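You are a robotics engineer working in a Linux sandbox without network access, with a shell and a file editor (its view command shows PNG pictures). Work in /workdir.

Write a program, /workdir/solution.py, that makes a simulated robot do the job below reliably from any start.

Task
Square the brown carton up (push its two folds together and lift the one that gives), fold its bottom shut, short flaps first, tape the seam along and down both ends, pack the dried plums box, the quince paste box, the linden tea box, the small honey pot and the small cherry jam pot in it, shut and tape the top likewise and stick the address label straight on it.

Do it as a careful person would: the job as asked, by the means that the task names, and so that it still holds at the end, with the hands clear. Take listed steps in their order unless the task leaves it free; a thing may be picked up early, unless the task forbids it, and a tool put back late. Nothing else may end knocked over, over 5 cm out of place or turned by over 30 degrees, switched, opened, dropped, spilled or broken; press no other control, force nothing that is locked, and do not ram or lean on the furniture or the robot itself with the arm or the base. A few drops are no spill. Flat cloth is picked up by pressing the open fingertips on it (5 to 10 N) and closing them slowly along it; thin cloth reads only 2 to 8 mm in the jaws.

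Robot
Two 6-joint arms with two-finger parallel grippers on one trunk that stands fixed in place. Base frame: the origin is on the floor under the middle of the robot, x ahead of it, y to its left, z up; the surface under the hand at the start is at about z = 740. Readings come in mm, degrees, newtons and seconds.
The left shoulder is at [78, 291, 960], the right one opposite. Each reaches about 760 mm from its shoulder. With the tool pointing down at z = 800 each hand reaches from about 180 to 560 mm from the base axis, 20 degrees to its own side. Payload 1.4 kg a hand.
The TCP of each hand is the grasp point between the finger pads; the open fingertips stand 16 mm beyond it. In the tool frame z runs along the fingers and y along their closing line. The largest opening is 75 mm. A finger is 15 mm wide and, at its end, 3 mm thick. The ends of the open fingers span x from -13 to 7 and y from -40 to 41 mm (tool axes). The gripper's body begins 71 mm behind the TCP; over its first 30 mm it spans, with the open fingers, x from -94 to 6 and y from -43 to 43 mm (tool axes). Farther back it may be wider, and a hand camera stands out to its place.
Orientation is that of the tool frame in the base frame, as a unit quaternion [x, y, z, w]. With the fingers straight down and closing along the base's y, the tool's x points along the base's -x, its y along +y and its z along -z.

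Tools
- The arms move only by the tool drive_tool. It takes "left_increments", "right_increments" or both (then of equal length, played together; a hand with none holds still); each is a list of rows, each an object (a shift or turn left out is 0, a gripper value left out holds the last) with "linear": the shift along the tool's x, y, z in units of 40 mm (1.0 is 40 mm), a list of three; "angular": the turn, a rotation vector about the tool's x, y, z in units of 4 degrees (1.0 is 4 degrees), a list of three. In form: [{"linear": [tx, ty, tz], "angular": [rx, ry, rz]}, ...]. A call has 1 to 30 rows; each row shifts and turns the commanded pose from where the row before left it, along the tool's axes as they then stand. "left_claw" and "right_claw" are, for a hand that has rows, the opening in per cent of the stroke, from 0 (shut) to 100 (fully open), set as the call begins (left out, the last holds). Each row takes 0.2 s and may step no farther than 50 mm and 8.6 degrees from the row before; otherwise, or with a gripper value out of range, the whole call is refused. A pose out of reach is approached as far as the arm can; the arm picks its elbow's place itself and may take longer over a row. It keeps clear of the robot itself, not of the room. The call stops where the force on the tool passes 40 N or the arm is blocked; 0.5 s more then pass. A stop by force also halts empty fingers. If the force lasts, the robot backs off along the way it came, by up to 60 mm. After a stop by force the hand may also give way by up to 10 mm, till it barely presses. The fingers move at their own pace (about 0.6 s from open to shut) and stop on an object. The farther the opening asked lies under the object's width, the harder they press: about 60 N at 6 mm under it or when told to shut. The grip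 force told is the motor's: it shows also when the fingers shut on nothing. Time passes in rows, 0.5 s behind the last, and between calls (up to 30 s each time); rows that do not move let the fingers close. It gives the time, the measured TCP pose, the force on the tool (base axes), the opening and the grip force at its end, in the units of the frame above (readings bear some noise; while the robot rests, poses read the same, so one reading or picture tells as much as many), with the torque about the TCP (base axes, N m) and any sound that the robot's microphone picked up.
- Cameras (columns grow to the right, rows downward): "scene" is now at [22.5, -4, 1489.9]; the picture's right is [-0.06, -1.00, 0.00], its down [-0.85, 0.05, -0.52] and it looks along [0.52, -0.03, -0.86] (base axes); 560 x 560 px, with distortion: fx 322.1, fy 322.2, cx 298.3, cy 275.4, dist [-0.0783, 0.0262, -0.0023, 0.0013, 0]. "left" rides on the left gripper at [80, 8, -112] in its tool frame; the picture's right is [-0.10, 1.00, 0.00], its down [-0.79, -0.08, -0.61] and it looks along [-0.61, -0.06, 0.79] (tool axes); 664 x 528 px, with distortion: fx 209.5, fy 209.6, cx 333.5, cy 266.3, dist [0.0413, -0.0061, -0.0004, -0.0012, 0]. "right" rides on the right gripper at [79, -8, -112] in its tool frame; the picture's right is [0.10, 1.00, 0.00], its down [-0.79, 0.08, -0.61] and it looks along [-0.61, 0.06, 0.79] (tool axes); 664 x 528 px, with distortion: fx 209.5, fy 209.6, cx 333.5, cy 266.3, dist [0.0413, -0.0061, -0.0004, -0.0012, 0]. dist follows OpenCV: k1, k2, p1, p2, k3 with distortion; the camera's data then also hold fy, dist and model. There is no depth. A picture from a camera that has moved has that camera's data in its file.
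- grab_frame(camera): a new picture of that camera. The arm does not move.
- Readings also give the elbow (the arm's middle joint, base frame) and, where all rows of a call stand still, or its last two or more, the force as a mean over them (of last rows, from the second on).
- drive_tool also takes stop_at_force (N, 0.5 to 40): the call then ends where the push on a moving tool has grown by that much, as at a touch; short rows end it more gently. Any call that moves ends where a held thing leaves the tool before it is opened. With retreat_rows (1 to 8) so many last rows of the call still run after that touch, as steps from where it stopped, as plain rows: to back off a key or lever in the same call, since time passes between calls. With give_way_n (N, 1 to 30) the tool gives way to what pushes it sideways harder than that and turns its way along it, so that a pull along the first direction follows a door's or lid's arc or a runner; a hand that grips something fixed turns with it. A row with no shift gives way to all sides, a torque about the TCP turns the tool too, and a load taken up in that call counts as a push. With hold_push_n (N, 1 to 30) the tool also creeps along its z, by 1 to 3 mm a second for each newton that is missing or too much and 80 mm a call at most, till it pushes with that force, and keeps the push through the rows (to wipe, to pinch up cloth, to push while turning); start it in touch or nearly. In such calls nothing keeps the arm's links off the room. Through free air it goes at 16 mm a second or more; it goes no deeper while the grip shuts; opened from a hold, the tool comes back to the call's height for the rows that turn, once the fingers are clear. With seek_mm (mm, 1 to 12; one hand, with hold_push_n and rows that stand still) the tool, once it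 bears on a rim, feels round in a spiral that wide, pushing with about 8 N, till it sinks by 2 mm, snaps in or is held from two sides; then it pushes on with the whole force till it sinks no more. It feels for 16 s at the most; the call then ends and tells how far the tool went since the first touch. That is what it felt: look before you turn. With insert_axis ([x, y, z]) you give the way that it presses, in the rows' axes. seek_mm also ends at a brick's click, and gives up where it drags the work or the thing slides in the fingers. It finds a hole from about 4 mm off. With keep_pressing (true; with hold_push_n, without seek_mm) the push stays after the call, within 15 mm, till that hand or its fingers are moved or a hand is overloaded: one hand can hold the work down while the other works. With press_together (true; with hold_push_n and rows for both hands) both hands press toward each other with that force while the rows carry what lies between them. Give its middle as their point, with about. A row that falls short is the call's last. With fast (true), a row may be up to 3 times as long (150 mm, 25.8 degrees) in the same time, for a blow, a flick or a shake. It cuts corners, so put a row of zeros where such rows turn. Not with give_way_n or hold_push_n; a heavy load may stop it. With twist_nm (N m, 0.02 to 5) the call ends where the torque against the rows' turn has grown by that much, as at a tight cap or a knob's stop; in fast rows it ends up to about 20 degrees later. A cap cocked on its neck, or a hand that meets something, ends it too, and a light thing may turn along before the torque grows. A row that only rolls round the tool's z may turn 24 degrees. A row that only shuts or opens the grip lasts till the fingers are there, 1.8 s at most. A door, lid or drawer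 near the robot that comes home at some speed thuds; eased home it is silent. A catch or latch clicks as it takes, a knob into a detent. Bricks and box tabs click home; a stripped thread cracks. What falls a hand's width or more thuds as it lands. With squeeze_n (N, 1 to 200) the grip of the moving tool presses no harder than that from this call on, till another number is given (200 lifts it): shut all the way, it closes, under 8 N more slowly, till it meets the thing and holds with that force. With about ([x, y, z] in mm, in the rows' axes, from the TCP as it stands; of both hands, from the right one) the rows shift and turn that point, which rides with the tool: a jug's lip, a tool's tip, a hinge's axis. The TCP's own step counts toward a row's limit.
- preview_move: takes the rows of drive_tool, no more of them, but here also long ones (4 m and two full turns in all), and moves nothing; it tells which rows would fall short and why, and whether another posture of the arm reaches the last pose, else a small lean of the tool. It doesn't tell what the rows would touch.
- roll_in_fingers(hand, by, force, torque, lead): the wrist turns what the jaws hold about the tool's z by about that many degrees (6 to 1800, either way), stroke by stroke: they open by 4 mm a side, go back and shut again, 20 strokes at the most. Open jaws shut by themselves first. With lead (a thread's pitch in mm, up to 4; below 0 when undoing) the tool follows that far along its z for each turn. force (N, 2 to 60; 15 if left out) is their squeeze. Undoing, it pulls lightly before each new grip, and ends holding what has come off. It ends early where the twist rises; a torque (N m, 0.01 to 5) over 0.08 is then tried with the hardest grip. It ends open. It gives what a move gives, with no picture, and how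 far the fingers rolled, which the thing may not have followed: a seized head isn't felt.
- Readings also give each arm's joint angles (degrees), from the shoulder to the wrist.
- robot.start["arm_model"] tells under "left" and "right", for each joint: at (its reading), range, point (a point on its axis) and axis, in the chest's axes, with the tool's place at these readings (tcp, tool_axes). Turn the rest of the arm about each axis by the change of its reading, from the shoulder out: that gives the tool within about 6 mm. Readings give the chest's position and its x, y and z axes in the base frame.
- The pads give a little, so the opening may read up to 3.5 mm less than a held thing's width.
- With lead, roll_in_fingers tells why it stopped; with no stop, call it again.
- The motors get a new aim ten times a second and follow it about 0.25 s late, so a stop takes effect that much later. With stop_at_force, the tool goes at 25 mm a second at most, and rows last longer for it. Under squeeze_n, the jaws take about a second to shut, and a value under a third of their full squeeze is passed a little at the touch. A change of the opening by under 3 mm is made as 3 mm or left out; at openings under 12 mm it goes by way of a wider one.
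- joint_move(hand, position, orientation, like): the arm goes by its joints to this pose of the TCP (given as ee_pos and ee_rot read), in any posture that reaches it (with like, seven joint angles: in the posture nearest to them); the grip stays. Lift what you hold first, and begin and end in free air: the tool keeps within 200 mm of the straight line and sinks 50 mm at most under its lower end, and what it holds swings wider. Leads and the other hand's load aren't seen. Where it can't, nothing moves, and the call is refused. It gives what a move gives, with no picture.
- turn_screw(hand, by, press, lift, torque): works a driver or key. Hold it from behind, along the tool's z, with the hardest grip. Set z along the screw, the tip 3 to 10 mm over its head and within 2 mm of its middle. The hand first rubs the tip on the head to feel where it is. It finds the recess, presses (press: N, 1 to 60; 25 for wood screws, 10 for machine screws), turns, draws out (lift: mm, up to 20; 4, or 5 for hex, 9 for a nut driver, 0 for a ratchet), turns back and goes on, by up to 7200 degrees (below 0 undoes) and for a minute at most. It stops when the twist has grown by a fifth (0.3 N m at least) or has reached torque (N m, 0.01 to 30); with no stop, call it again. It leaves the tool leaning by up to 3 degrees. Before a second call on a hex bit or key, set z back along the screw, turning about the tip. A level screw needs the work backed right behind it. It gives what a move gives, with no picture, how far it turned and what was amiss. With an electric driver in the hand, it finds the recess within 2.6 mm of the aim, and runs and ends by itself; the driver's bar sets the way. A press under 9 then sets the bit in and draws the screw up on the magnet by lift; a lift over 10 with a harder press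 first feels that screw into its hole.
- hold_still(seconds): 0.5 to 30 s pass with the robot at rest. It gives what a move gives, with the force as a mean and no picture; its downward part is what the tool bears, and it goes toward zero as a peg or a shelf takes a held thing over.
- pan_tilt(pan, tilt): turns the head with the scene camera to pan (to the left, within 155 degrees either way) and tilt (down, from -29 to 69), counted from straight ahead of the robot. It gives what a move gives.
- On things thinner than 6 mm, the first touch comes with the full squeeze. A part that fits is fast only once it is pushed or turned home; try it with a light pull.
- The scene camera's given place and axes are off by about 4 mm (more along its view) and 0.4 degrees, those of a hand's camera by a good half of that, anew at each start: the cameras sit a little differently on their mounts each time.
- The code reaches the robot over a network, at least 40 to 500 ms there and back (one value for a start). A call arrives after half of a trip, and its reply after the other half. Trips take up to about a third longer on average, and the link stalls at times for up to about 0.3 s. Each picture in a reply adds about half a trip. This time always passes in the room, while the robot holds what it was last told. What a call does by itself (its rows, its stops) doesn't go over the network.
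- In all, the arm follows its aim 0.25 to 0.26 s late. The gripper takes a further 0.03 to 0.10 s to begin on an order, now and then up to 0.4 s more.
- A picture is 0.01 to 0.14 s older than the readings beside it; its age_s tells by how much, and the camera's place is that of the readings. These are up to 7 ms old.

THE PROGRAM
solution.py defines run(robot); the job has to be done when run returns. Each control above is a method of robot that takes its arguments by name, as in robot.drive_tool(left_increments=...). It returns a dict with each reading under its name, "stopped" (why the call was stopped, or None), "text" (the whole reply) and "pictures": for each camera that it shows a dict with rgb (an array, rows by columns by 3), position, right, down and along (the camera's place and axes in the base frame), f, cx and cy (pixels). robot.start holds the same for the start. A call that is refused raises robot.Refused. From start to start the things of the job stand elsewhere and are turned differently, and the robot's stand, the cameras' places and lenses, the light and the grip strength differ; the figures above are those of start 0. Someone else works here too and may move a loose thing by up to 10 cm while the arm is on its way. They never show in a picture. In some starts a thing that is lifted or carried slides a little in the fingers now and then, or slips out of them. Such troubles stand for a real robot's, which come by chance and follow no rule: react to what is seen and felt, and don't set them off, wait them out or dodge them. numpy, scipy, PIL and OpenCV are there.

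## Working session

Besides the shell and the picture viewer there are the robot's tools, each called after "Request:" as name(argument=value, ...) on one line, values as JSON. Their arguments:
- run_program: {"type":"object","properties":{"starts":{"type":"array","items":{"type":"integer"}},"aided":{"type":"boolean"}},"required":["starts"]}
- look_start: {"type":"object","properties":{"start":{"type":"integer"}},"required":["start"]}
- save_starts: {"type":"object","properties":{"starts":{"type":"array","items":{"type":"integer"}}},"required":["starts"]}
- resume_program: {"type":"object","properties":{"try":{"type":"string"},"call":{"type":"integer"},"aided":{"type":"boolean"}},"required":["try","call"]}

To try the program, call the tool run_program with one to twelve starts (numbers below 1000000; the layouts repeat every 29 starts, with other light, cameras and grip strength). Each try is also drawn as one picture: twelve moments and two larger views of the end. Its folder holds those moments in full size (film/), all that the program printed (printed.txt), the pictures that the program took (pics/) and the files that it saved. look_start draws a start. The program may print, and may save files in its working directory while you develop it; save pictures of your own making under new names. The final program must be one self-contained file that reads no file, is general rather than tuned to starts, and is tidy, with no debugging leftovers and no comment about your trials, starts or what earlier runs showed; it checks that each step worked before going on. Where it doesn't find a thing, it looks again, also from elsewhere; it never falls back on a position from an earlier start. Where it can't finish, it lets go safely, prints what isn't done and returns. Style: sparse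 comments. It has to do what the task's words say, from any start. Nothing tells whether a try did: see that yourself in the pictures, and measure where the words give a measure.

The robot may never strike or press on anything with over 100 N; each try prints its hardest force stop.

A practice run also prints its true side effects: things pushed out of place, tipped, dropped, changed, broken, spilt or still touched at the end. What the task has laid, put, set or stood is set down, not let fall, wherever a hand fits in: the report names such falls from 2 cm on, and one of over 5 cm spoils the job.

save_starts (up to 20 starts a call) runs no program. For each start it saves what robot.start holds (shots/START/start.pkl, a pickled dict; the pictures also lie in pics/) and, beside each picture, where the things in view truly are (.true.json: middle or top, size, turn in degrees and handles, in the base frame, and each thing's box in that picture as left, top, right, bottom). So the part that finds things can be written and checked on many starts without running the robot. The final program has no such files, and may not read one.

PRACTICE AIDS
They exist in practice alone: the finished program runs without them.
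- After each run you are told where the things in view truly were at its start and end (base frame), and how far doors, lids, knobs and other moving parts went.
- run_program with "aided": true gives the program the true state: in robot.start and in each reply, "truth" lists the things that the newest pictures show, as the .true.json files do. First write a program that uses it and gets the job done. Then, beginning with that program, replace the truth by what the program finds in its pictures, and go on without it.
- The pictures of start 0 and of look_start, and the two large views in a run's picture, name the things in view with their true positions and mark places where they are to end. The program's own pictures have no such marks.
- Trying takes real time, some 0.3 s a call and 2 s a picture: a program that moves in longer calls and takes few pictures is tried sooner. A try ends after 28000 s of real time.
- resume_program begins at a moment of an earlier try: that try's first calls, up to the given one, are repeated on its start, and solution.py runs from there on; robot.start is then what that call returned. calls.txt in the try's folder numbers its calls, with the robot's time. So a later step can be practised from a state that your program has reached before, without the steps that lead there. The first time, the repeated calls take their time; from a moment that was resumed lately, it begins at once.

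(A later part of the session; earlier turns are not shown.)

```bash
cd /workdir; cat src/e_eyes.py
```

```text
from d_view import *


# ---------------------------------------------------------------- the things

def drum(x, y, radius, low, high):
    return [block(frame([x, y, (low + high) / 2], turn(Z, yaw)), [1.96 * radius, .53 * radius, high - low]) for yaw in range(0, 180, 30)]


class Thing:
    """Something that stands on the table. It is known by marks, blocks of one colour, and maybe by spots of another colour.
    From close by, other blocks and their colour may serve better."""

    def __init__(self, name, tint, marks, body, yaws, second=None, close=None, weight=.8, middle=(0, 0, 20)):
        self.name, self.tint, self.marks, self.body, self.yaws, self.second = name, tint, marks, body, yaws, second
        self.size, self.weight, self.middle, self.round = body[0][1] * 2, weight, np.array(middle, float), len(yaws) == 1
        self.sign, self.close = second[0] if tint == 'any' else tint, close or (tint, marks)
        self.pose, self.doubted, self.set_aside, self.origins = None, None, None, []


def packet(name, tint, length, width, height):
    body = [cuboid([-length / 2, -width / 2, 0], [length / 2, width / 2, height])]
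    ring = [[x * (length / 2 - 1), y * (width / 2 - 1), height / 2] for x, y in itertools.product(np.linspace(-1, 1, 5), repeat=2) if max(abs(x), abs(y)) == 1]
    return Thing(name, 'any', body, body, range(0, 180, 10), (tint, ring), (tint, body))


def pot(name, lid):
    ring = level(np.arange(0, 360, 20)) * 24 + Z * 40
    return Thing(name, 'white', drum(0, 0, 19, 42.5, 43.5), [cuboid([-25, -25, 0], [25, 25, 43])], [0], (lid, ring), (lid, drum(0, 0, 25.5, 33, 43)))


def all_things():
    """The goods come in the order of packing."""
    around = range(0, 360, 8)
    return (Thing('tape gun', 'red', [cuboid([-88, -10, 14.5], [40, 9, 43.5]), *drum(100, 26, 36.5, 53, 54)],
                  [cuboid([-88, -12, 14], [50, 12, 44]), cuboid([50, -24, 0], [150, 76, 56]), cuboid([150, -45, 0], [219, 5, 58])], around,
                  weight=4.5, middle=(76, 14, 34)),
            Thing('address label', 'white', [cuboid([-57, -38, 74.8], [57, 38, 75.2])],
                  [cuboid([-40, -60, 0], [86, 60, 75]), cuboid([-57, -38, 70], [0, 38, 75])], around,
                  ('slate', grid([45, 65, 75], [-50, -44, 44, 50], 73).reshape(-1, 3))),
            packet('dried plums box', 'purple', 85, 52, 36), packet('linden tea box', 'green', 75, 50, 40),
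            pot('honey pot', 'yellow'), pot('cherry jam pot', 'red'), packet('quince paste box', 'yellow', 75, 48, 28))


LEAFLET = [block(frame(axes=turn(Y, 28)) @ frame([1, 0, 149]), [2, 420, 298])]
LOOK_UP = unit([0, -.37, 1])      # the middle of what the fingers leave clear of a hand camera's picture
ATTITUDES = np.concatenate([turn(level(way), lean) @ DOWN @ turn(Z, np.arange(0, 360, 15))
                            for lean in range(0, 85, 12) for way in np.arange(0, 360, 360 / max(1, round(lean / 2.6)))])
PARKED = np.array([-60., -10, 85, 78, 90, 0])


# ---------------------------------------------------------------- looking

def diverse(postures, start, count):
    """Some of the postures that differ most, in an order that is short to go through."""
    scaled, picked = postures / [20, 20, 25, 25, 20, 50], []
    for _ in range(min(count, len(postures))):
        picked.append(np.linalg.norm(scaled[:, None] - scaled[picked], axis=-1).min(1).argmax() if picked else
                      np.abs(scaled - scaled.mean(0)).sum(1).argmin())
    while picked:
        start = postures[picked.pop(np.abs(postures[picked] - start).max(1).argmin())]
        yield start


class Eyes(Mover):
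    def __init__(self, robot):
        super().__init__(robot)
        self.greens, self.head, self.head_error, self.table, self.leaflet = {}, None, np.zeros(6), None, None
        self.scene, self.drawings = (None, None), []
        self.gun, self.label, *self.goods = all_things()
        self.base, self.opening, self.box, self.sealed = None, 2, None, False
        self.angles, self.seen = dict.fromkeys(FLAPS, 0.), dict.fromkeys(FLAPS, 0.)

    def look(self, camera='scene'):
        if camera != 'scene':
            self.wait(.5)
        elif self.scene[0] is self.reply:
            return self.scene[1]
        picture = self.robot.grab_frame(camera=camera)['pictures'][camera]
        balls = [arm.balls(arm.q)[0] for arm in self.arms.values() if arm.side != camera]
        if camera == 'scene':
            pose = nudge(camera_pose(picture), self.head_error)
        else:
            arm = self.arms[camera]
            pose, hand = arm.pose @ arm.lens, np.vstack([hand_balls(arm.width), arm.load])
            hand = hand[np.linalg.norm(hand[:, :3] - arm.lens[:3, 3], axis=1) > 70]
            balls.append(np.c_[apply(arm.pose, hand[:, :3]), hand[:, 3]])
        view = View(picture, pose, np.vstack(balls), self.greens.get(camera))
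        self.greens[camera] = view.green
        for points in self.drawings if camera == 'scene' else ():
            view.fill(view.clear, points, 0)
        if camera == 'scene':
            self.scene = self.reply, view
        return view

    def seek(self, name, finder, hands=True):
        """Hands pictures to the finder until it finds something: with the head turned this way and that, then from the hands."""
        for pan, tilt in (0, 56), (14, 52), (-14, 60):
            if (pan, tilt) != self.head:
                self.take(self.robot.pan_tilt(pan=pan, tilt=tilt))
                self.head = pan, tilt
            found = finder(self.look())
            if found is not None:
                return found
        for y in (400, -400, 150, -150) if hands else ():
            arm = self.left if y > 0 else self.right
            for q in diverse(self.outlooks(arm, [self.table[0][0, 3] - 120, y, TABLE], 330, 450), arm.aim, 2):
                self.travel(arm, q)
                found = finder(self.look(arm.side))
                if found is not None:
                    return found
        raise Trouble('%s is not in view' % name)

    def park(self, *arms):
        for arm in arms or sorted(self.arms.values(), key=lambda arm: -arm.goal[2, 3]):
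            if np.abs(arm.aim - PARKED).max() > 3:
                self.travel(arm, PARKED, pace=8)

    def outlooks(self, arm, target, near=260, far=400, scatter=(30, 50, 0)):
        """Joint angles from which the hand's camera has a clear look at a place."""
        axes = ATTITUDES[ATTITUDES[:, 2, 2] < -.5]
        axes = axes[self.dice.integers(len(axes), size=3000)]
        sight = axes @ arm.lens[:3, :3] @ LOOK_UP
        eyes = target + self.dice.normal(size=(3000, 3)) * scatter - sight * self.dice.uniform(near, far, (3000, 1))
        q, reach = arm.joints(tip_at(eyes, axes, arm.lens[:3, 3]))
        q = q[(reach > 8) & (sight[:, 2] < -.65)][:500]
        return q[self.room(arm, q, 35) > 0] if len(q) else q

    def find_flat(self, view):
        found = []
        for _, middle, _ in patches(view, 'card', 50000, TABLE + 8, self.tabletop(view)):
            _, *guess = search(view, FLAT_FOOT, 'card', middle, 100, 12.5, range(0, 180, 4))
            for yaw in 0, 180:
                values, share = fit([view], lambda v: moved(stand(*v), FLAT), np.add(guess, [0, 0, yaw]), [30, 30, 10], 'card', (8, 5, 3, 2))
                slots = apply(stand(*values), grid([-110, -95, -80, -65, 65, 80, 95, 110], 35 + np.arange(-9, 10), 12))
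                light = np.nanmean(view.at(view.colour, slots)[..., 2], 0)
                found.append((share + np.median(light) - light[5:-5].min(), stand(*values)))
        score, pose = max(found, key=lambda f: f[0], default=(0, None))
        return pose if score > .6 else None

    def tabletop(self, view, margin=0):
        return view.cover([(self.table[0], self.table[1] + [margin, margin, 0])])

    def find_table(self, view):
        spots = grid(np.arange(100, 1200, 5), np.arange(-900, 900, 5), TABLE)
        top = (view.at(view.tint('table') * view.clear, spots, 0) > .5).astype(np.uint8)
        top = cv2.morphologyEx(top, cv2.MORPH_OPEN, np.ones((13, 13)))
        parts = ndimage.label(top)[0]
        points = spots[(np.bincount(parts.ravel())[parts] > 1500) & (top > 0)][:, :2]
        if len(points) < 8000:
            return None
        middle, size, yaw = cv2.minAreaRect(points.astype(np.float32))
        size = size if abs(wrap(yaw, 180)) < 45 else size[::-1]
        self.table = block(stand(*middle, wrap(yaw, 90)), [*size, 1])
        self.blocks['table'] = [block(self.table[0] @ frame(-Z * 50), [*size, 100])]
        return True

    def find_leaflet(self, view):
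        lower = [(LEAFLET[0][0] @ frame([0, 0, -99]), np.array([1, 210, 50]))]
        middle = apply(self.table[0], [80, 0, 0])[:2]
        _, *guess = max(search(view, lower, 'paper', middle + [0, y], 140, 14, range(-24, 25, 4), 'table') for y in (-140, 140))
        values, share = fit([view], lambda v: moved(stand(*v), LEAFLET), guess, [10, 10, 3], 'paper', (4, 3, 2))
        if share < .25:
            return None
        self.leaflet = stand(*values)
        self.blocks['leaflet'] = moved(self.leaflet, [(LEAFLET[0][0] @ frame([30, 0, 0]), LEAFLET[0][1] + [30, 0, 0])])
        return True

    def find_drawings(self, view):
        """The leaflet's brown drawings would be taken for card."""
        spots = apply(self.leaflet @ LEAFLET[0][0], grid(0, np.arange(-220, 221, 3), np.arange(-140, 160, 3)))
        parts, count = ndimage.label(ndimage.binary_dilation(view.at(view.tint('card'), spots, 0) > .3, iterations=2))
        self.drawings = [spots[parts == i + 1] for i in range(count)]

    def match(self, view, thing, middle, spread):
        """How well the thing matches the view at the best pose near a place, and that pose."""
        def second(pose):
            return view.at(view.tint(thing.second[0]), apply(pose, thing.second[1]), 0).mean() if thing.second else 1

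        score, *guess = search(view, thing.marks, thing.tint, middle, spread, max(3, spread / 5), thing.yaws)
        values, share = fit([view], lambda v: moved(stand(*v), thing.marks), guess, [6, 6, 6], thing.tint, (4, 3, 2), step=5)
        pose = max((stand(*values) @ frame(axes=turn(Z, yaw)) for yaw in (0, 180)), key=second)
        score = search(view, thing.marks, thing.tint, pose[:2, 3], 0, 1, [spot(pose)[2]])[0]
        return (score + share) / 2 * min(1, second(pose) * 4), pose

    def find(self, view, thing):
        """The thing's pose, near its last place or anywhere on the table."""
        if thing.pose is not None:
            score, pose = self.match(view, thing, thing.pose[:2, 3], 15)
            if score > .55:
                return pose
        taken = [b for name, blocks in self.blocks.items() if name not in (thing.name, 'table', 'leaflet', 'things') for b in blocks]
        region = self.tabletop(view, 20) * (1 - view.cover(moved(self.leaflet, LEAFLET)))
        area = thing.marks[0][1][:2].prod() * 4 * (3 if thing.round else 1)
        height = TABLE + thing.marks[0][0][2, 3] + thing.marks[0][1][2] / 2
        tries = [self.match(view, thing, middle, 90 if thing is self.gun else 20)
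                 for size, middle, _ in patches(view, thing.sign, area * .3, height, region)[:9] if size < area * 5]
        tries = [(score, pose) for score, pose in tries if all(box_distance(np.r_[apply(pose, thing.middle), 0], *b) > 0 for b in taken)]
        score, pose = max(tries, key=lambda t: t[0], default=(0, None))
        return pose if score > .45 else None

    def place(self, thing, pose):
        thing.pose = pose
        self.blocks[thing.name] = [] if pose is None else moved(pose, thing.body)

    def see(self, *things):
        """Brings the places of things up to date, from one picture where it can."""
        self.park()
        view = self.look()
        for thing in things:
            pose = self.find(view, thing)
            self.place(thing, self.seek('the ' + thing.name, lambda other: self.find(other, thing)) if pose is None else pose)

    def confirm(self, arm, thing):
        """A last look with the hand that is about to take the thing."""
        view, here, (tint, shape), turns = self.look(arm.side), spot(thing.pose), thing.close, .1 if thing.round else 6
        low = thing is self.gun and view.pose[2, 3] < TABLE + 120
        shape = shape[:1] if low else shape      # the gun's hub does not show from low down
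        _, *guess = search(view, shape, tint, here[:2], 15, 3, here[2] + np.array([-turns, 0, turns]))
        values, share = fit([view], lambda v: moved(stand(*v), shape), [*guess, TABLE], [6, 6, turns, 2.5], tint, (10, 6, 4, 4), near=4 if low else 1.5, step=4)
        if share > (.35 if thing.round else .55):
            self.place(thing, stand(*values))
        elif thing.doubted is None or np.linalg.norm(thing.doubted - thing.pose[:2, 3]) > 10:
            thing.doubted = thing.pose[:2, 3]
            raise Trouble('the %s is not where it was' % thing.name)

    def locate(self, model, guesses, spread, tint='card'):
        """The values of a model of the carton, x, y and yaw first, that fit the picture best. The first guess is the likeliest."""
        def refine(view, values):
            for inner, reaches in (False, (12, 8, 5)), (True, (5, 3, 2)):
                values, share = fit([view], model, values, spread, tint, reaches, inner=inner, worth=80)
            return misses(view, model(values), tint), share, values

        def finder(view):
            for middle, turns in [(guesses[0][:2], 42)] + [(patch[1], 91) for patch in patches(view, tint, 15000, TABLE + 40)[:1]]:
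                fits = []
                for guess in np.array(guesses, float):
                    found = refine(view, guess)
                    if found[1] < .75:
                        shape = moved(inverse(stand(*guess[:3])), model(guess))
                        _, *place = search(view, shape, tint, np.array(middle), 132, 12, guess[2] + np.arange(-turns, turns + 1, 7))
                        found = max(found, refine(view, np.r_[place, guess[3:]]), key=lambda f: f[1])
                    if found[1] > .55:
                        fits.append((found[0] + 6 * bool(fits), found[2]))
                if fits:
                    return min(fits, key=lambda f: f[0])[1]

        self.park()
        return self.seek('the carton', finder, hands=False)

    def see_tube(self):
        """The lying carton: where its lower wall is, and how far it is open."""
        guesses = [[*spot(self.base), angle] for angle in sorted({self.opening, 3, 25, 50, 90}, key=lambda a: abs(a - self.opening))]
        *place, self.opening = self.locate(lambda v: tube(stand(*v[:3]), v[3]), guesses, [20, 20, 8, 12])
        self.base = stand(*place)
        if self.opening < 8:
            self.base, self.opening = self.seek('the flat carton', self.find_flat) @ LOWER_WALL, 2
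        self.blocks['carton'] = tube(self.base, self.opening)

    def see_box(self):
        """The standing carton and its flaps; one that was to be folded may have stayed as it was."""
        def model(values):
            box = stand(*values[:3], height)
            box[:3, 1] += box[:3, 0] * np.radians(values[3])
            if self.sealed:
                return solid(box)
            return panels(box, dict(zip(FLAPS, values[4:]))) + [block(box @ frame(-Z * 49), [226, 156, 6])] * int(height < ON_FLAPS)

        def likely(flap):
            meant, others = self.angles[flap], [self.seen[flap]] + [38] * int(flap in LONG_FLAPS and self.angles[flap] > 8)
            return [meant] + [angle for angle in others if abs(angle - meant) > 11 and not self.sealed]

        height, guesses = self.box[2, 3], itertools.product(*map(likely, FLAPS))
        values = self.locate(model, [[*spot(self.box), 0, *angles] for angles in guesses], [20, 20, 8, 1.5, 10, 10, 10, 10])
        self.seen = dict(zip(FLAPS, values[4:]))
        self.note(stand(*values[:3], height), {flap: angle for flap, angle in self.seen.items() if abs(angle - self.angles[flap]) > 4})

    def tape_cover(self):
        """How much of the seam, and of the upper part of the nearer end, shows the tape's stronger colour."""
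        view, across = self.look(), [-50, -40, 40, 50, -7, 7]
        end = np.sign(self.box[:3, 0] @ (view.pose - self.box)[:3, 3]) * OUTSIDE[0]
        spots = grid(np.linspace(-102, 102, 15), across, OUTSIDE[2])
        if apply(inverse(self.box), view.pose[:3, 3])[0] / end > 2:
            spots = np.vstack([spots, grid(end, across, OUTSIDE[2] - np.arange(12, 37, 8)).swapaxes(0, 1)])
        strength = view.at(view.colour, apply(self.box, spots)) @ [1, -1, 0]
        return np.mean(strength[:, 4:].min(1) > np.median(strength[:, :4]) + .2)

    def note(self, box, angles=()):
        self.box = box
        self.angles.update(angles)
        self.blocks['carton'] = solid(box, FLAP * np.cos(np.radians(np.clip(min(self.angles.values()), 0, 90))))

    def calibrate(self, views, readings, flat):
        """Fits the arms' and cameras' errors to views of the flat carton: the scene camera's, then each hand's at its joint readings."""
        arms = list(self.arms.values())
        lenses, head = [arm.lens for arm in arms], views[0].pose

        def cameras(values):
            self.head_error, poses = values[3:9], [nudge(head, values[3:9])]
            for arm, lens, (offset, mount, base) in zip(arms, lenses, values[9:].reshape(2, 3, 6)):
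                arm.offset, arm.lens = offset, lens @ nudge(np.eye(4), mount)
                place, astray = arm.nominal([[5, 20, 100, 60, 90, 5] + offset * k for k in (0, 1)])[:, :3, 3]
                arm.base = nudge(frame(place), base) @ frame(-astray)
                poses += list(arm.forward(readings[arm] + arm.slack(readings[arm])) @ arm.lens)
            return poses

        spread = np.r_[20, 20, 5, 4, 4, 5, .4, .4, .4, np.tile([.5, .8, .6, 3.5, 2, 4, 2.5, 2.5, 3, .25, .25, .25, 3, 3, 3, .25, .8, .3], 2)]
        values, share = fit(views, lambda v: moved(stand(*v[:3]), FLAT), np.r_[spot(flat), np.zeros(42)], spread, 'card',
                            (45, 30, 20, 12, 8, 5, 4, 3), cameras, worth=25, step=12)
        cameras(values if share > .6 else values * 0)
        for arm in arms:
            arm.aim = arm.q
        return stand(*values[:3]) if share > .6 else None

    def survey(self):
        """Finds the table and calibrates on the flat carton."""
        self.blocks['things'] = [cuboid([150, -700, TABLE], [900, 700, TABLE + 80])]
        self.blocks['leaflet'] = [block(frame([560, 0, TABLE], turn(Y, 35)) @ frame([50, 0, 170]), [100, 900, 340])]
        self.park()
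        self.seek('the table', lambda view: self.find_table(view) and self.find_leaflet(view), hands=False)
        for _ in range(3):
            flat, views, readings = self.seek('the flat carton', self.find_flat, hands=False), [], {}
            for arm in self.arms.values():
                for q in diverse(self.outlooks(arm, flat[:3, 3]), arm.aim, 9):
                    self.travel(arm, q, pace=8)
                    views.append(self.look(arm.side))
                    readings.setdefault(arm, []).append(arm.read_q)
                self.park(arm)
            views.insert(0, self.look())
            again = self.find_flat(views[0])
            if again is not None and np.abs(gap(flat, again)).max() < 5:
                flat = self.calibrate(views, {arm: np.array(q) for arm, q in readings.items()}, again)
                if flat is not None:
                    self.find_drawings(views[0])
                    self.base = flat @ LOWER_WALL
                    self.blocks['carton'] = tube(self.base, self.opening)
                    self.see(self.gun, self.label, *sorted(self.goods, key=lambda thing: thing.round))
                    del self.blocks['things']
                    return True
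        raise Trouble('the cameras do not agree on the flat carton')
```

```bash
cd /workdir; cat src/f_plan.py src/g_hands.py | cut -c1-260 | head -c 29500
```

```text
from e_eyes import *


# ---------------------------------------------------------------- planning

ROOMY, GOOD = 22, 11      # room, roughly in mm to spare
EASY, UNEASE = np.array([0, 30, 90, 20, 90, 0]), np.array([0, .005, .005, .01, .015, .005])
CELL, ORIGIN = 4, np.array([0, -900])
CHART = grid(np.arange(0, 1100, CELL), np.arange(-900, 900, CELL), TABLE, 0)


def around(wish, reach=(150, 180, 30)):
    """Places (x, y, yaw) about a wished one, and their costs."""
    offsets = ways(*[np.arange(-r, r + 1, step) for r, step in zip(reach, (15, 15, 6))]).T
    return wish + offsets, np.linalg.norm(offsets * [1, 1, 2.5], axis=1)


def screen(point, normal, thick=16):
    """An upright partition that keeps two hands apart."""
    return block(frame(point + Z * 200, turn(Z, heading(normal))), [thick, 420, 600])


def blend(axes, marks, values):
    return Slerp(marks, Rotation.from_matrix(axes))(np.clip(values, marks[0], marks[-1])).as_matrix()


class Planner(Eyes):
    setbacks = 0      # in the present step; they make the choices vary

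    def clearance(self, arm, q, near, ignore, excuse):
        """The hand works close to the near blocks, and may touch them with what lies within excuse of its tip. Near balls are the other arm."""
        balls = arm.balls(q)
        away = np.linalg.norm((hand_balls(arm.width)[:, :3] - TIP)[:, ::2], axis=1)
        spare = np.r_[np.full(LINK_BALLS, 4), np.interp(away, [0, 80], [16, 6]), np.full(len(arm.load), 24)]
        excused = spare + np.pad(99 * (away < excuse), (LINK_BALLS, len(arm.load)))
        room = [self.self_room(arm, q) * 3 + 6, self.distance(balls, (*ignore, 'table')), (box_distance(balls, *self.blocks['table'][0]) + spare).min(-1)]
        if arm.press or arm.weight > 2:
            lead = arm.give(q, Z * (arm.weight - arm.press), arm.middle)
            sent = q + lead * MOST_LEAD / np.abs(lead).max(-1, keepdims=True, initial=MOST_LEAD) * 1.15
            room += [self.self_room(arm, sent) * 3 + 12] + [ball_distance(arm.balls(sent), b) - 20 for b in near if not isinstance(b, tuple)]
        room += [(box_distance(balls, *b) + excused).min(-1) if isinstance(b, tuple) else ball_distance(balls, b) - 25 for b in near]
        return np.min(room, 0)

    def pick(self, arm, stages, cost=0., ignore=('carton',), excuse=10, width=0, jump=100, **state):
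        """The room of the best way through some stages, and its index. A stage is (a tool pose for each way, what is near)."""
        q, reach = arm.joints(np.reshape(np.broadcast_arrays(*[poses for poses, _ in stages]), (len(stages), -1, 4, 4)))
        room = np.minimum(reach.min(0) * 1.5, ROOMY) - 99 * (np.abs(np.diff(q, axis=0)).max((0, 2), initial=0) > jump)
        cost = cost + np.abs(q - EASY).mean(0) @ UNEASE + self.dice.uniform(0, 2 * self.setbacks, len(room))

        def loss(ways):
            return (ROOMY - room[ways]) ** 2 / 20 + cost[ways]

        order = np.argsort(loss(slice(None)))
        best, least = order[0], np.inf
        with arm.as_if(**state):
            for some in np.split(order[room[order] > -2][:700], range(8, 700, 50)):
                for row, (_, near), arm.width in zip(q, stages, np.broadcast_to(width, len(stages))):
                    some = some[loss(some) < least]
                    if len(some):
                        room[some] = np.minimum(room[some], self.clearance(arm, row[some], near, ignore, excuse))
                if len(some) and loss(some).min() < least:
                    best, least = some[loss(some).argmin()], loss(some).min()
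        return room[best], best

    def stroke(self, arm, keys):
        """Room and tool axes for the closed tip at each key (a place, what is near), turning as little as it can."""
        layers, total = [], 0
        for place, near in keys:
            q, reach = arm.joints(tip_at(place, ATTITUDES))
            some = np.flatnonzero((reach > 1) & (ATTITUDES[:, 2, 2] < -.45))
            if not len(some):
                return -99, None
            with arm.as_if(width=0):
                room = np.minimum(np.minimum(reach[some] * 1.5, ROOMY), self.clearance(arm, q[some], near, ('carton',), 10))
            kept = np.argsort(2 * np.abs(q[some] - EASY) @ UNEASE - room)[:400]
            some, room, before = some[kept], room[kept], None
            if layers:
                change = np.linalg.norm((q[some, None] - layers[-1][1]) * [1, 1, 1, 1, 1, .6], axis=-1)
                steps = total + (change / 15) ** 2
                before, total = steps.argmin(1), steps.min(1)
            total = total + (ROOMY - room) ** 2 / 10
            layers.append((some, q[some], before, room))
        index, axes, least = total.argmin(), [], ROOMY
        for some, _, before, room in layers[::-1]:
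            axes.insert(0, ATTITUDES[some[index]])
            least, index = min(least, room[index]), None if before is None else before[index]
        return least, np.array(axes)

    def balls_at(self, arm, poses, **state):
        """The room that the arm takes at the poses, and where it is commanded to so as to bear its load there."""
        with arm.as_if(**state):
            q, arm.load = arm.joints(poses)[0], arm.load - [0, 0, 0, 10]      # the robot's own margin does not apply to a load
            balls = arm.balls(q)
            if not arm.weight:
                return balls
            arm.load = NO_LOAD
            return np.hstack([balls, arm.balls(q + arm.give(q, Z * arm.weight * 1.2, arm.middle))])

    def gauge(self, body, ignore, overhang, reserved=()):
        """A function that tells how far a body, stood at places (x, y, yaw), keeps from other things and from the table's edge."""
        blocks = [b for name, blocks in self.blocks.items() if name not in (*ignore, 'table') for b in blocks] + list(reserved)
        pose, half = self.table
        chart = overhang - box_distance(CHART, pose, half + Z * 999)
        for pose, half in blocks:
            chart = np.minimum(chart, box_distance(CHART + [0, 0, max(0, pose[2, 3] - half[2] - TABLE), 0], pose, half))
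        points = np.vstack([apply(pose, ways(*[np.linspace(-h, h, int(h / 14) + 2) for h in half[:2]], [0]).T) for pose, half in body])

        def leeway(places):
            x, y, yaw = np.reshape(places, (-1, 3)).T
            spots = np.c_[x, y][:, None] + points[:, :2] @ turn(Z, -yaw)[:, :2, :2]
            cells = np.clip(np.rint((spots - ORIGIN) / CELL).astype(int), 0, np.array(chart.shape) - 1)
            return chart[cells[..., 0], cells[..., 1]].min(1)

        return leeway

    def site(self, leeway, places, cost, judge, tries=50):
        """The cheapest free place where the judge finds good room, or else the roomiest: its room and its pose."""
        free = leeway(places)
        places = places[free > 4][np.argsort((cost + 3 * np.clip(30 - free, 0, None))[free > 4])]
        best, promise = (-99, None), np.full(len(places), -999.)
        tried, covered = np.zeros((2, len(places)), bool)
        for count in range(min(tries * 4, len(places))):
            if best[0] >= max(GOOD - count * 2 / tries, 6):
                break
            climbing = covered.all() or count > tries / 2 and count % 2
            i = np.where(tried, -np.inf, promise).argmax() if climbing else covered.argmin()
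            room, distance = judge(stand(*places[i])), np.linalg.norm((places - places[i]) * [1, 1, 2.5], axis=1)
            if room > best[0] + .3:
                best = room, stand(*places[i])
            tried[i], promise = True, np.maximum(promise, room - distance / 3)
            covered |= distance < np.clip((GOOD - room) * 2.5, 20, 70)
        return best

    def way(self, leeway, start, end):
        """Places along a free way from one pose to another, in short steps."""
        start, end = spot(start), spot(end)
        end[2] = start[2] + wrap(end[2] - start[2])
        vias = start + (end - start) * self.dice.uniform(size=(600, 3)) + self.dice.normal(size=(600, 3)) * [50, 50, 8]
        vias[0] = (start + end) / 2
        lengths = np.linalg.norm(np.array([vias - start, vias - end]) * [1, 1, 2.5], axis=-1)
        least, best = np.minimum(leeway([start, end]) - 1, 10), (-np.inf, None)
        for i in np.argsort(lengths.sum(0)):
            steps = (lengths[:, i] // 7 + 2).astype(int)
            places = np.vstack([np.linspace(start, vias[i], steps[0]), np.linspace(vias[i], end, steps[1])[1:]])
            spare = (leeway(places) - np.minimum(10, np.minimum(least[0] + np.arange(len(places)), least[1] + np.arange(len(places))[::-1]))).min()
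            best = max(best, (spare, places), key=lambda b: b[0])
            if spare >= 0:
                break
        if best[0] < -14:
            raise Trouble('no free way for the carton')
        return best[1]
from f_plan import *


# ---------------------------------------------------------------- taking, putting and sliding things

STAND_OFF, PINCH_WIDTH = 55, 46
LANE = {'left': 310, 'right': 370}      # things keep so far from the middle, out of the carton's way
KNUCKLE = np.array([-7, 0, -3])      # the middle of the closed fingers, a little up from their tip
TAPING_GRASP = frame([25, 0, 27], turn(Y, -17) @ DOWN @ turn(Z, 180))


def grasps(thing):
    """Tool poses in the thing's frame, and their costs."""
    if thing.weight > 2:
        along, lean = ways((12, 4, -4, -12), (35, 28, 42, 50, 20, 12, 4))
        return np.r_[frame(xyz(along, 0, 26), turn(Y, -lean) @ DOWN), [TAPING_GRASP]], np.r_[np.abs(along - 12) * .3 + np.abs(lean - 35) * .1, 2]
    yaw, lean, sway, twist, short = ways(range(0, 360, 15 if thing.round else 180), range(0, 51, 10), (0, -8, 8, -16, 16),
                                         *[[0], [0]] if thing.round else [(0, -12, 12, -24, 24), (0, 14)])
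    poses = tip_at(Z * (thing.size[2] - 6) - level(yaw) * short[:, None], turn(Z, yaw + twist) @ turn(Y, -lean) @ turn(X, sway) @ DOWN, [-3, 0, 3])
    clear = (poses[:, 2] @ ways([6], (-40, 40), [15], [1])).min(1) > 4
    return poses[clear], (np.abs(lean - 10) * .08 + np.abs(sway) * .4 + np.abs(twist) * .35 + short * .2)[clear]


def shoves(thing):
    """Pushes on its sides: the frame where the fingers bear, x pointing in, and the poses that the thing goes through."""
    for yaw, aside, count in itertools.product(range(0, 360, 30 if thing.round else 90), [0] if thing.round else (0, -.35, .35, -.7, .7), (7, 11, 15)):
        half = thing.size if yaw % 180 == 0 else thing.size[[1, 0, 2]]
        bearing, spin = frame(axes=turn(Z, yaw)) @ frame(half * [-.5, aside / 2, 1]), -aside * half[1] / 2 / 25 ** 2
        step = stand(*np.r_[level(yaw)[:2], np.degrees(spin)] * 4.5 / (1 + (spin * 25) ** 2), 0)
        yield bearing, np.array([thing.pose @ np.linalg.matrix_power(step, k) for k in range(count)])


def end_pinches():
    """Of a long flap, in its frame."""
    end, slant, flip, radius = ways((-1, 1), range(40, 111, 10), (0, 180), (58, 46))
    return frame(xyz(97 * end, 0, radius), turn(Y, slant * end) @ DOWN @ turn(Z, flip))


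def pinches(angles):
    """Of a long flap from above, and by its ends where the short flaps are out of the way."""
    along, slant, flip = ways((0, -25, 25, -50, 50), range(-45, 46, 15), (0, 180))
    tops = frame(xyz(along, 0, 50), turn(Y, slant) @ DOWN @ turn(Z, flip))
    return np.r_[tops, end_pinches()] if min(angles[flap] for flap in SHORT_FLAPS) > 55 else tops


def pressing(leans):
    """Tool axes that set the end of the fingers, which grips, on a level face."""
    yaw, lean, sway = ways(range(0, 360, 15), leans, (0, -12, 12))
    return turn(Z, yaw) @ turn(Y, -lean) @ turn(X, sway) @ DOWN, np.abs(lean) * .05 + np.abs(sway) * .15


def enough(room, what):
    if room < 0:
        raise NoRoom('there is no room to ' + what)


class Hands(Planner):
    def __init__(self, robot):
        super().__init__(robot)
        self.reserved = []

    def arm_for(self, thing):
        return self.right if thing.round or thing is self.gun else self.left

    def reach(self, arm, pose, opening, mm=STAND_OFF, thing=None):
        """To a pose along the fingers; where it is a thing's, after a last look at that."""
        self.grip(arm, opening, squeeze_n=200)
        self.come(arm, back(pose, mm))
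        if thing:
            grasp = inverse(thing.pose) @ pose
            self.confirm(arm, thing)
            pose = thing.pose @ grasp
            self.slide(arm, back(pose, mm * .6))
        self.slide(arm, pose, mm=8)
        self.settle(arm)
        if thing and (pose - arm.pose)[:3, 3] @ pose[:3, 2] > 6:
            raise Trouble('something is in the way of the fingers')
        return pose

    def release(self, arm, opening, mm=STAND_OFF):
        self.grip(arm, opening, squeeze_n=200)
        arm.hold(None)
        self.slide(arm, back(arm.goal, mm))

    def lean_on(self, arm, first, last):
        """Changes the force with which the hand presses down, where it is."""
        self.push((arm, [arm.goal] * 4, np.outer(np.linspace(first, last, 5)[1:], -Z)))

    def plan_taking(self, thing, poses, tools, cost=0., ignore=()):
        """With one and the same of the tool poses, at one pose of the thing or at several."""
        body = [(pose, half - 10 * (thing is self.gun)) for pose, half in thing.body]      # the grasps of the gun are known to fit it
        stages = [(lifted(back(pose @ tools, behind), up), [] if up else moved(pose, body))
                  for pose in np.reshape(poses, (-1, 4, 4)) for behind, up in ((STAND_OFF, 0), (0, 0), (0, 45))]
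        return self.pick(self.arm_for(thing), stages, cost, (thing.name, *ignore), excuse=35, width=75 - 19 * (thing is self.gun),
                         jump=100 if len(stages) == 3 else 360, load=NO_LOAD)

    def choose_grasp(self, thing, tools, cost=0.):
        room, way = self.plan_taking(thing, thing.pose, tools, cost)
        enough(room, 'take the ' + thing.name)
        return tools[way]

    def take_up(self, thing, grasp):
        arm, gun = self.arm_for(thing), thing is self.gun
        pose = self.reach(arm, thing.pose @ grasp, 56 if gun else 75, thing=thing)
        thing.origins.append(thing.pose)
        self.grip(arm, 0, squeeze_n=200 if gun else 15)
        arm.hold(thing, grasp)
        self.place(thing, None)
        self.check_held(arm, pose @ inverse(grasp))
        self.slide(arm, lifted(pose, 15), mm=4)
        self.slide(arm, lifted(pose, 45))
        self.check_held(arm, pose @ inverse(grasp))

    def check_held(self, arm, last=None):
        thing = arm.thing
        askew = np.abs(arm.grasp[:3, 1]) @ [0 if thing.round else 32, 0, 16]
        if not -7 < arm.width - thing.size[1] < 5 + askew:
            self.place(thing, stand(*spot(arm.pose @ inverse(arm.grasp) if last is None else last)))
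            arm.hold(None)
            raise Trouble('the %s is not in the hand' % thing.name)

    def put_down(self, arm, pose):
        thing, tool = arm.thing, pose @ arm.grasp
        self.come(arm, lifted(tool, 40))
        self.check_held(arm)
        self.slide(arm, lifted(tool, 8), lifted(tool, -2), mm=5)
        if thing is self.gun:
            self.grip(arm, 0, squeeze_n=8)      # so that it can turn in the fingers and lie flat
        arm.weight, arm.bias = 0, np.zeros(6)
        self.push((arm, [tool] * 3), regardless=True)
        self.place(thing, pose)
        self.release(arm, min(75, arm.width + 24))

    def free_site(self, thing, places, cost, needs, ignore=()):
        """A place where the thing can be set down and taken with each of some sets of grasps."""
        def judge(pose):
            return min(self.plan_taking(thing, pose, tools, ignore=ignore)[0] for tools in needs)

        arm = self.arm_for(thing)
        for tools, error in itertools.product(needs, ([10, -6, 5], [10, -6, -5], [-10, 6, 0])):
            if tools.ndim == 2:
                fits = np.minimum(*[arm.joints(lifted(stand(*(places + error).T) @ tools, mm))[1] for mm in (0, 45)]) > 4
                places, cost = places[fits], cost[fits]
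        among = self.gauge(thing.body, (thing.name, *ignore), 99, self.reserved)
        upon = self.gauge(thing.body[int(thing is self.gun):], list(self.blocks), 0)      # the gun's handle may overhang
        room, pose = self.site(lambda some: np.minimum(among(some), upon(some) - 6), places, cost, judge, 100)
        enough(room, 'set the %s down' % thing.name)
        return pose

    def drag(self, arms, places, height, holds, near=(), ignore=('carton',), pull=4., above=30.):
        """Slides something along places, or as far as the hands can, with their tips pressing on it at one of the sets of points."""
        axes, cost = pressing((-12, 0, 12, 24, 32))
        best = (-99,)
        for share, hold in itertools.product((1, .6, .35), holds):
            poses = stand(*places[:max(2, int(len(places) * share))].T, height)
            points = (poses[:, :3, :3] @ np.transpose(hold)).transpose(2, 0, 1) + poses[:, :3, 3]
            points = points[np.argsort(-points[..., 1].mean(1))]
            keys = [(0, above)] + [(k, 0) for k in np.linspace(0, len(poses) - 1, 7).astype(int)]
            nears = [moved(poses[k], near) + [screen(points[:, k].mean(0), points[0, k] - points[-1, k])] * (len(arms) - 1) for k, _ in keys]
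            picks = [self.pick(arm, [(tip_at(own[k] + Z * up, axes), blocks) for (k, up), blocks in zip(keys, nears)], cost, ignore, press=7)
                     for arm, own in zip(arms, points)]
            best = max(best, (min(picks)[0] + share * 4, points, [axes[way] for _, way in picks]), key=lambda b: b[0])
            if min(picks)[0] >= GOOD - 2:
                break
        enough(best[0] - 4, 'slide the ' + ignore[0])
        paths = [(arm, tip_at(own, way)) for arm, own, way in zip(arms, *best[1:])]
        for arm, path in paths:
            self.grip(arm, 0)
            self.come(arm, lifted(path[0], above))
        self.push(*[(arm, line(arm.goal, path[0], 6)) for arm, path in paths])
        self.push(*[(arm, [path[0]] * 3, np.outer([2, 5, 7], -Z)) for arm, path in paths])
        moves = []
        for arm, path in paths:
            ahead = np.gradient(path[:, :3, 3], axis=0)
            moves.append((arm, path, ahead / (np.linalg.norm(ahead, axis=1, keepdims=True) + .5) * pull - Z * 7))
        self.push(*moves)
        self.push(*[(arm, [path[-1]] * 3, np.outer([5, 2, 0], -Z)) for arm, path in paths])
        self.push(*[(arm, line(path[-1], lifted(path[-1], above))) for arm, path in paths])
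        return stand(*places[len(paths[0][1]) - 1])

    def coax(self, thing):
        """Slides a thing that the fingers cannot get round to where they can, if there is such a place."""
        def judge(pose):
            if leeway(np.linspace(here, spot(pose), 12)).min() < min(leeway(here)[0] - 3, 6):
                return -10
            return min(self.plan_taking(thing, frame(short * (thing.pose - pose)[:3, 3]) @ pose, grasps(thing)[0])[0] for short in (0, .3))

        arm, here, leeway = self.arm_for(thing), spot(thing.pose), self.gauge(thing.body, [thing.name], -10)
        room, goal = self.site(leeway, *around(here, (120, 120, 0)), judge, 80)
        if room >= 0 and not np.allclose(spot(goal)[:2], here[:2]) and not self.setbacks % 2:
            step, holds = (spot(goal) - here) * [1, 1, 0], [[(x, 0, 0)] for x in ([0] if thing.round else (0, 18, -18))]
            with suppress(NoRoom):
                self.place(thing, self.drag([arm], np.linspace(here, here + step + unit(step) * 10, 16), TABLE + thing.size[2], holds, ignore=[thing.name]))
                return True
        return self.shove(thing, leeway)

    def shove(self, thing, leeway):
        """Pushes or hooks a thing with the side of the closed fingers."""
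        def keys(bearing, poses):
            return [(poses[k] @ bearing @ frame([-11 - off, 0, up]), poses[k]) for k, off, up in ((0, 12, 30), (0, 12, 0), (len(poses) // 2, 0, 0), (-1, 0, 0), (-1, 8, 30))]

        arm, tools, best = self.arm_for(thing), grasps(thing)[0], (self.plan_taking(thing, thing.pose, grasps(thing)[0])[0] + 2,)
        for bearing, poses in shoves(thing):
            if leeway(spot(poses[0]))[0] - 3 > leeway([spot(pose) for pose in poses]).min() < 6:
                continue
            gain = np.mean([self.plan_taking(thing, pose, tools)[0] for pose in poses[[-1, -3]]]) - len(poses) * .1
            if gain > best[0]:
                x, y, z = ((poses[0] @ bearing)[:3, 0] @ ATTITUDES).T
                slope = np.degrees(np.arcsin(-z)) + 17 * np.abs(y) + 35 * np.maximum(-x, 0)
                usable = (slope < 50) & (ATTITUDES[:, 2, 2] < -.45)
                axes, slope = ATTITUDES[usable], slope[usable]
                stages = [(tip_at(key[:3, 3], axes, KNUCKLE), moved(pose, thing.body)) for key, pose in keys(bearing, poses)]
                room, way = self.pick(arm, stages, np.maximum(slope - 20, 0) * .1, [thing.name], excuse=45)
                if room > 3 and min(gain, room + 4) > best[0]:
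                    best = min(gain, room + 4), [stage[0][way] for stage in stages], tip_at((poses @ bearing @ frame(-X * 11))[:, :3, 3], axes[way], KNUCKLE), poses[-1]
        if len(best) == 1:
            return False
        _, (above, beside, *_, away), path, pose = best
        self.grip(arm, 0)
        self.come(arm, above)
        self.slide(arm, beside, mm=6)
        self.settle(arm)
        self.slide(arm, *path, mm=4)
        self.place(thing, pose)
        self.slide(arm, away)
        return True

    def pinch(self, arm, pose):
        self.reach(arm, pose, PINCH_WIDTH, 50)
        if not 1.2 < self.grip(arm, 0) < 7:
            raise Trouble('the fingers have missed the flap')

    def plan_pinch(self, arm, flap, keys, grips, cost, press=0, angles=()):
        """A pinch that holds through keys (the carton's pose, the flap's angle), with the way to it and from it."""
        keys = [(*keys[0], 50, 36), (*keys[0], 0, 32)] + [(*key, 0, 3) for key in keys[1:-1]] + [(*keys[-1], 0, 30), (*keys[-1], 50, 30)]
        stages = [(back(flap_frame(box, flap, angle) @ grips, mm), panels(box, {**self.angles, **dict(angles), flap: angle})) for box, angle, mm, _ in keys]
        room, way = self.pick(arm, stages, cost, width=[key[3] for key in keys], press=press)
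        return room, grips[way]

    def carry(self, places):
        """Slides the open carton along places, or as far as a hand can, by one of its long flaps."""
        grips, best = pinches(self.angles), (-99,)
        for share, flap, arm in itertools.product((1, .6, .35), LONG_FLAPS[::-1], self.arms.values()):
            boxes = stand(*places[:max(2, int(len(places) * share))].T, self.box[2, 3])
            room, grip = self.plan_pinch(arm, flap, [(boxes[k], self.angles[flap]) for k in (0, len(boxes) // 2, -1)], grips, np.abs(grips[:, 0, 3]) * .03)
            best = max(best, (room + share * 4, arm, flap_frame(boxes, flap, self.angles[flap]) @ grip, boxes[-1]), key=lambda b: b[0])
            if room >= GOOD - 2:
                break
        room, arm, path, box = best
        enough(room - 4, 'move the carton')
        self.pinch(arm, path[0])
        self.push((arm, [*lifted(path, 2), path[-1]]))
        self.note(box)
        self.settle(arm, times=2)
        self.release(arm, PINCH_WIDTH, 50)

    def ready(self, plan, wish, reach=(150, 180, 30)):
        """Moves the standing carton till the plan has room, and gives the plan's details."""
        height, leeway = self.box[2, 3] - TABLE, self.gauge(FOOT, ['carton'], 15, self.reserved)
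        for least in 9, 5, 3, 3, -99:
            room, *details = plan(self.box)
            fit = min(room, leeway(spot(self.box))[0] + 12)
            if fit >= least:
                break
            better, goal = self.site(leeway, *around(wish, reach), lambda pose: plan(lifted(pose, height))[0])
            if better < max(fit + 2, 0):
                break
            places = self.way(self.gauge(FOOT, ['carton'], 30), self.box, goal)
            if self.sealed:
                pairs = [[(x, y, 0), (-x, -y, 0)] for x, y in ((90, 0), (85, 45), (85, -45))]
                body = [cuboid(-OUTSIDE - Z * OUTSIDE, OUTSIDE * [1, 1, 0])]
                self.note(lifted(self.drag([self.left, self.right], places, self.box[2, 3] + OUTSIDE[2], pairs, body), height))
            else:
                self.carry(places)
            self.see_box()
        enough(room, 'work on the carton')
        return details
```

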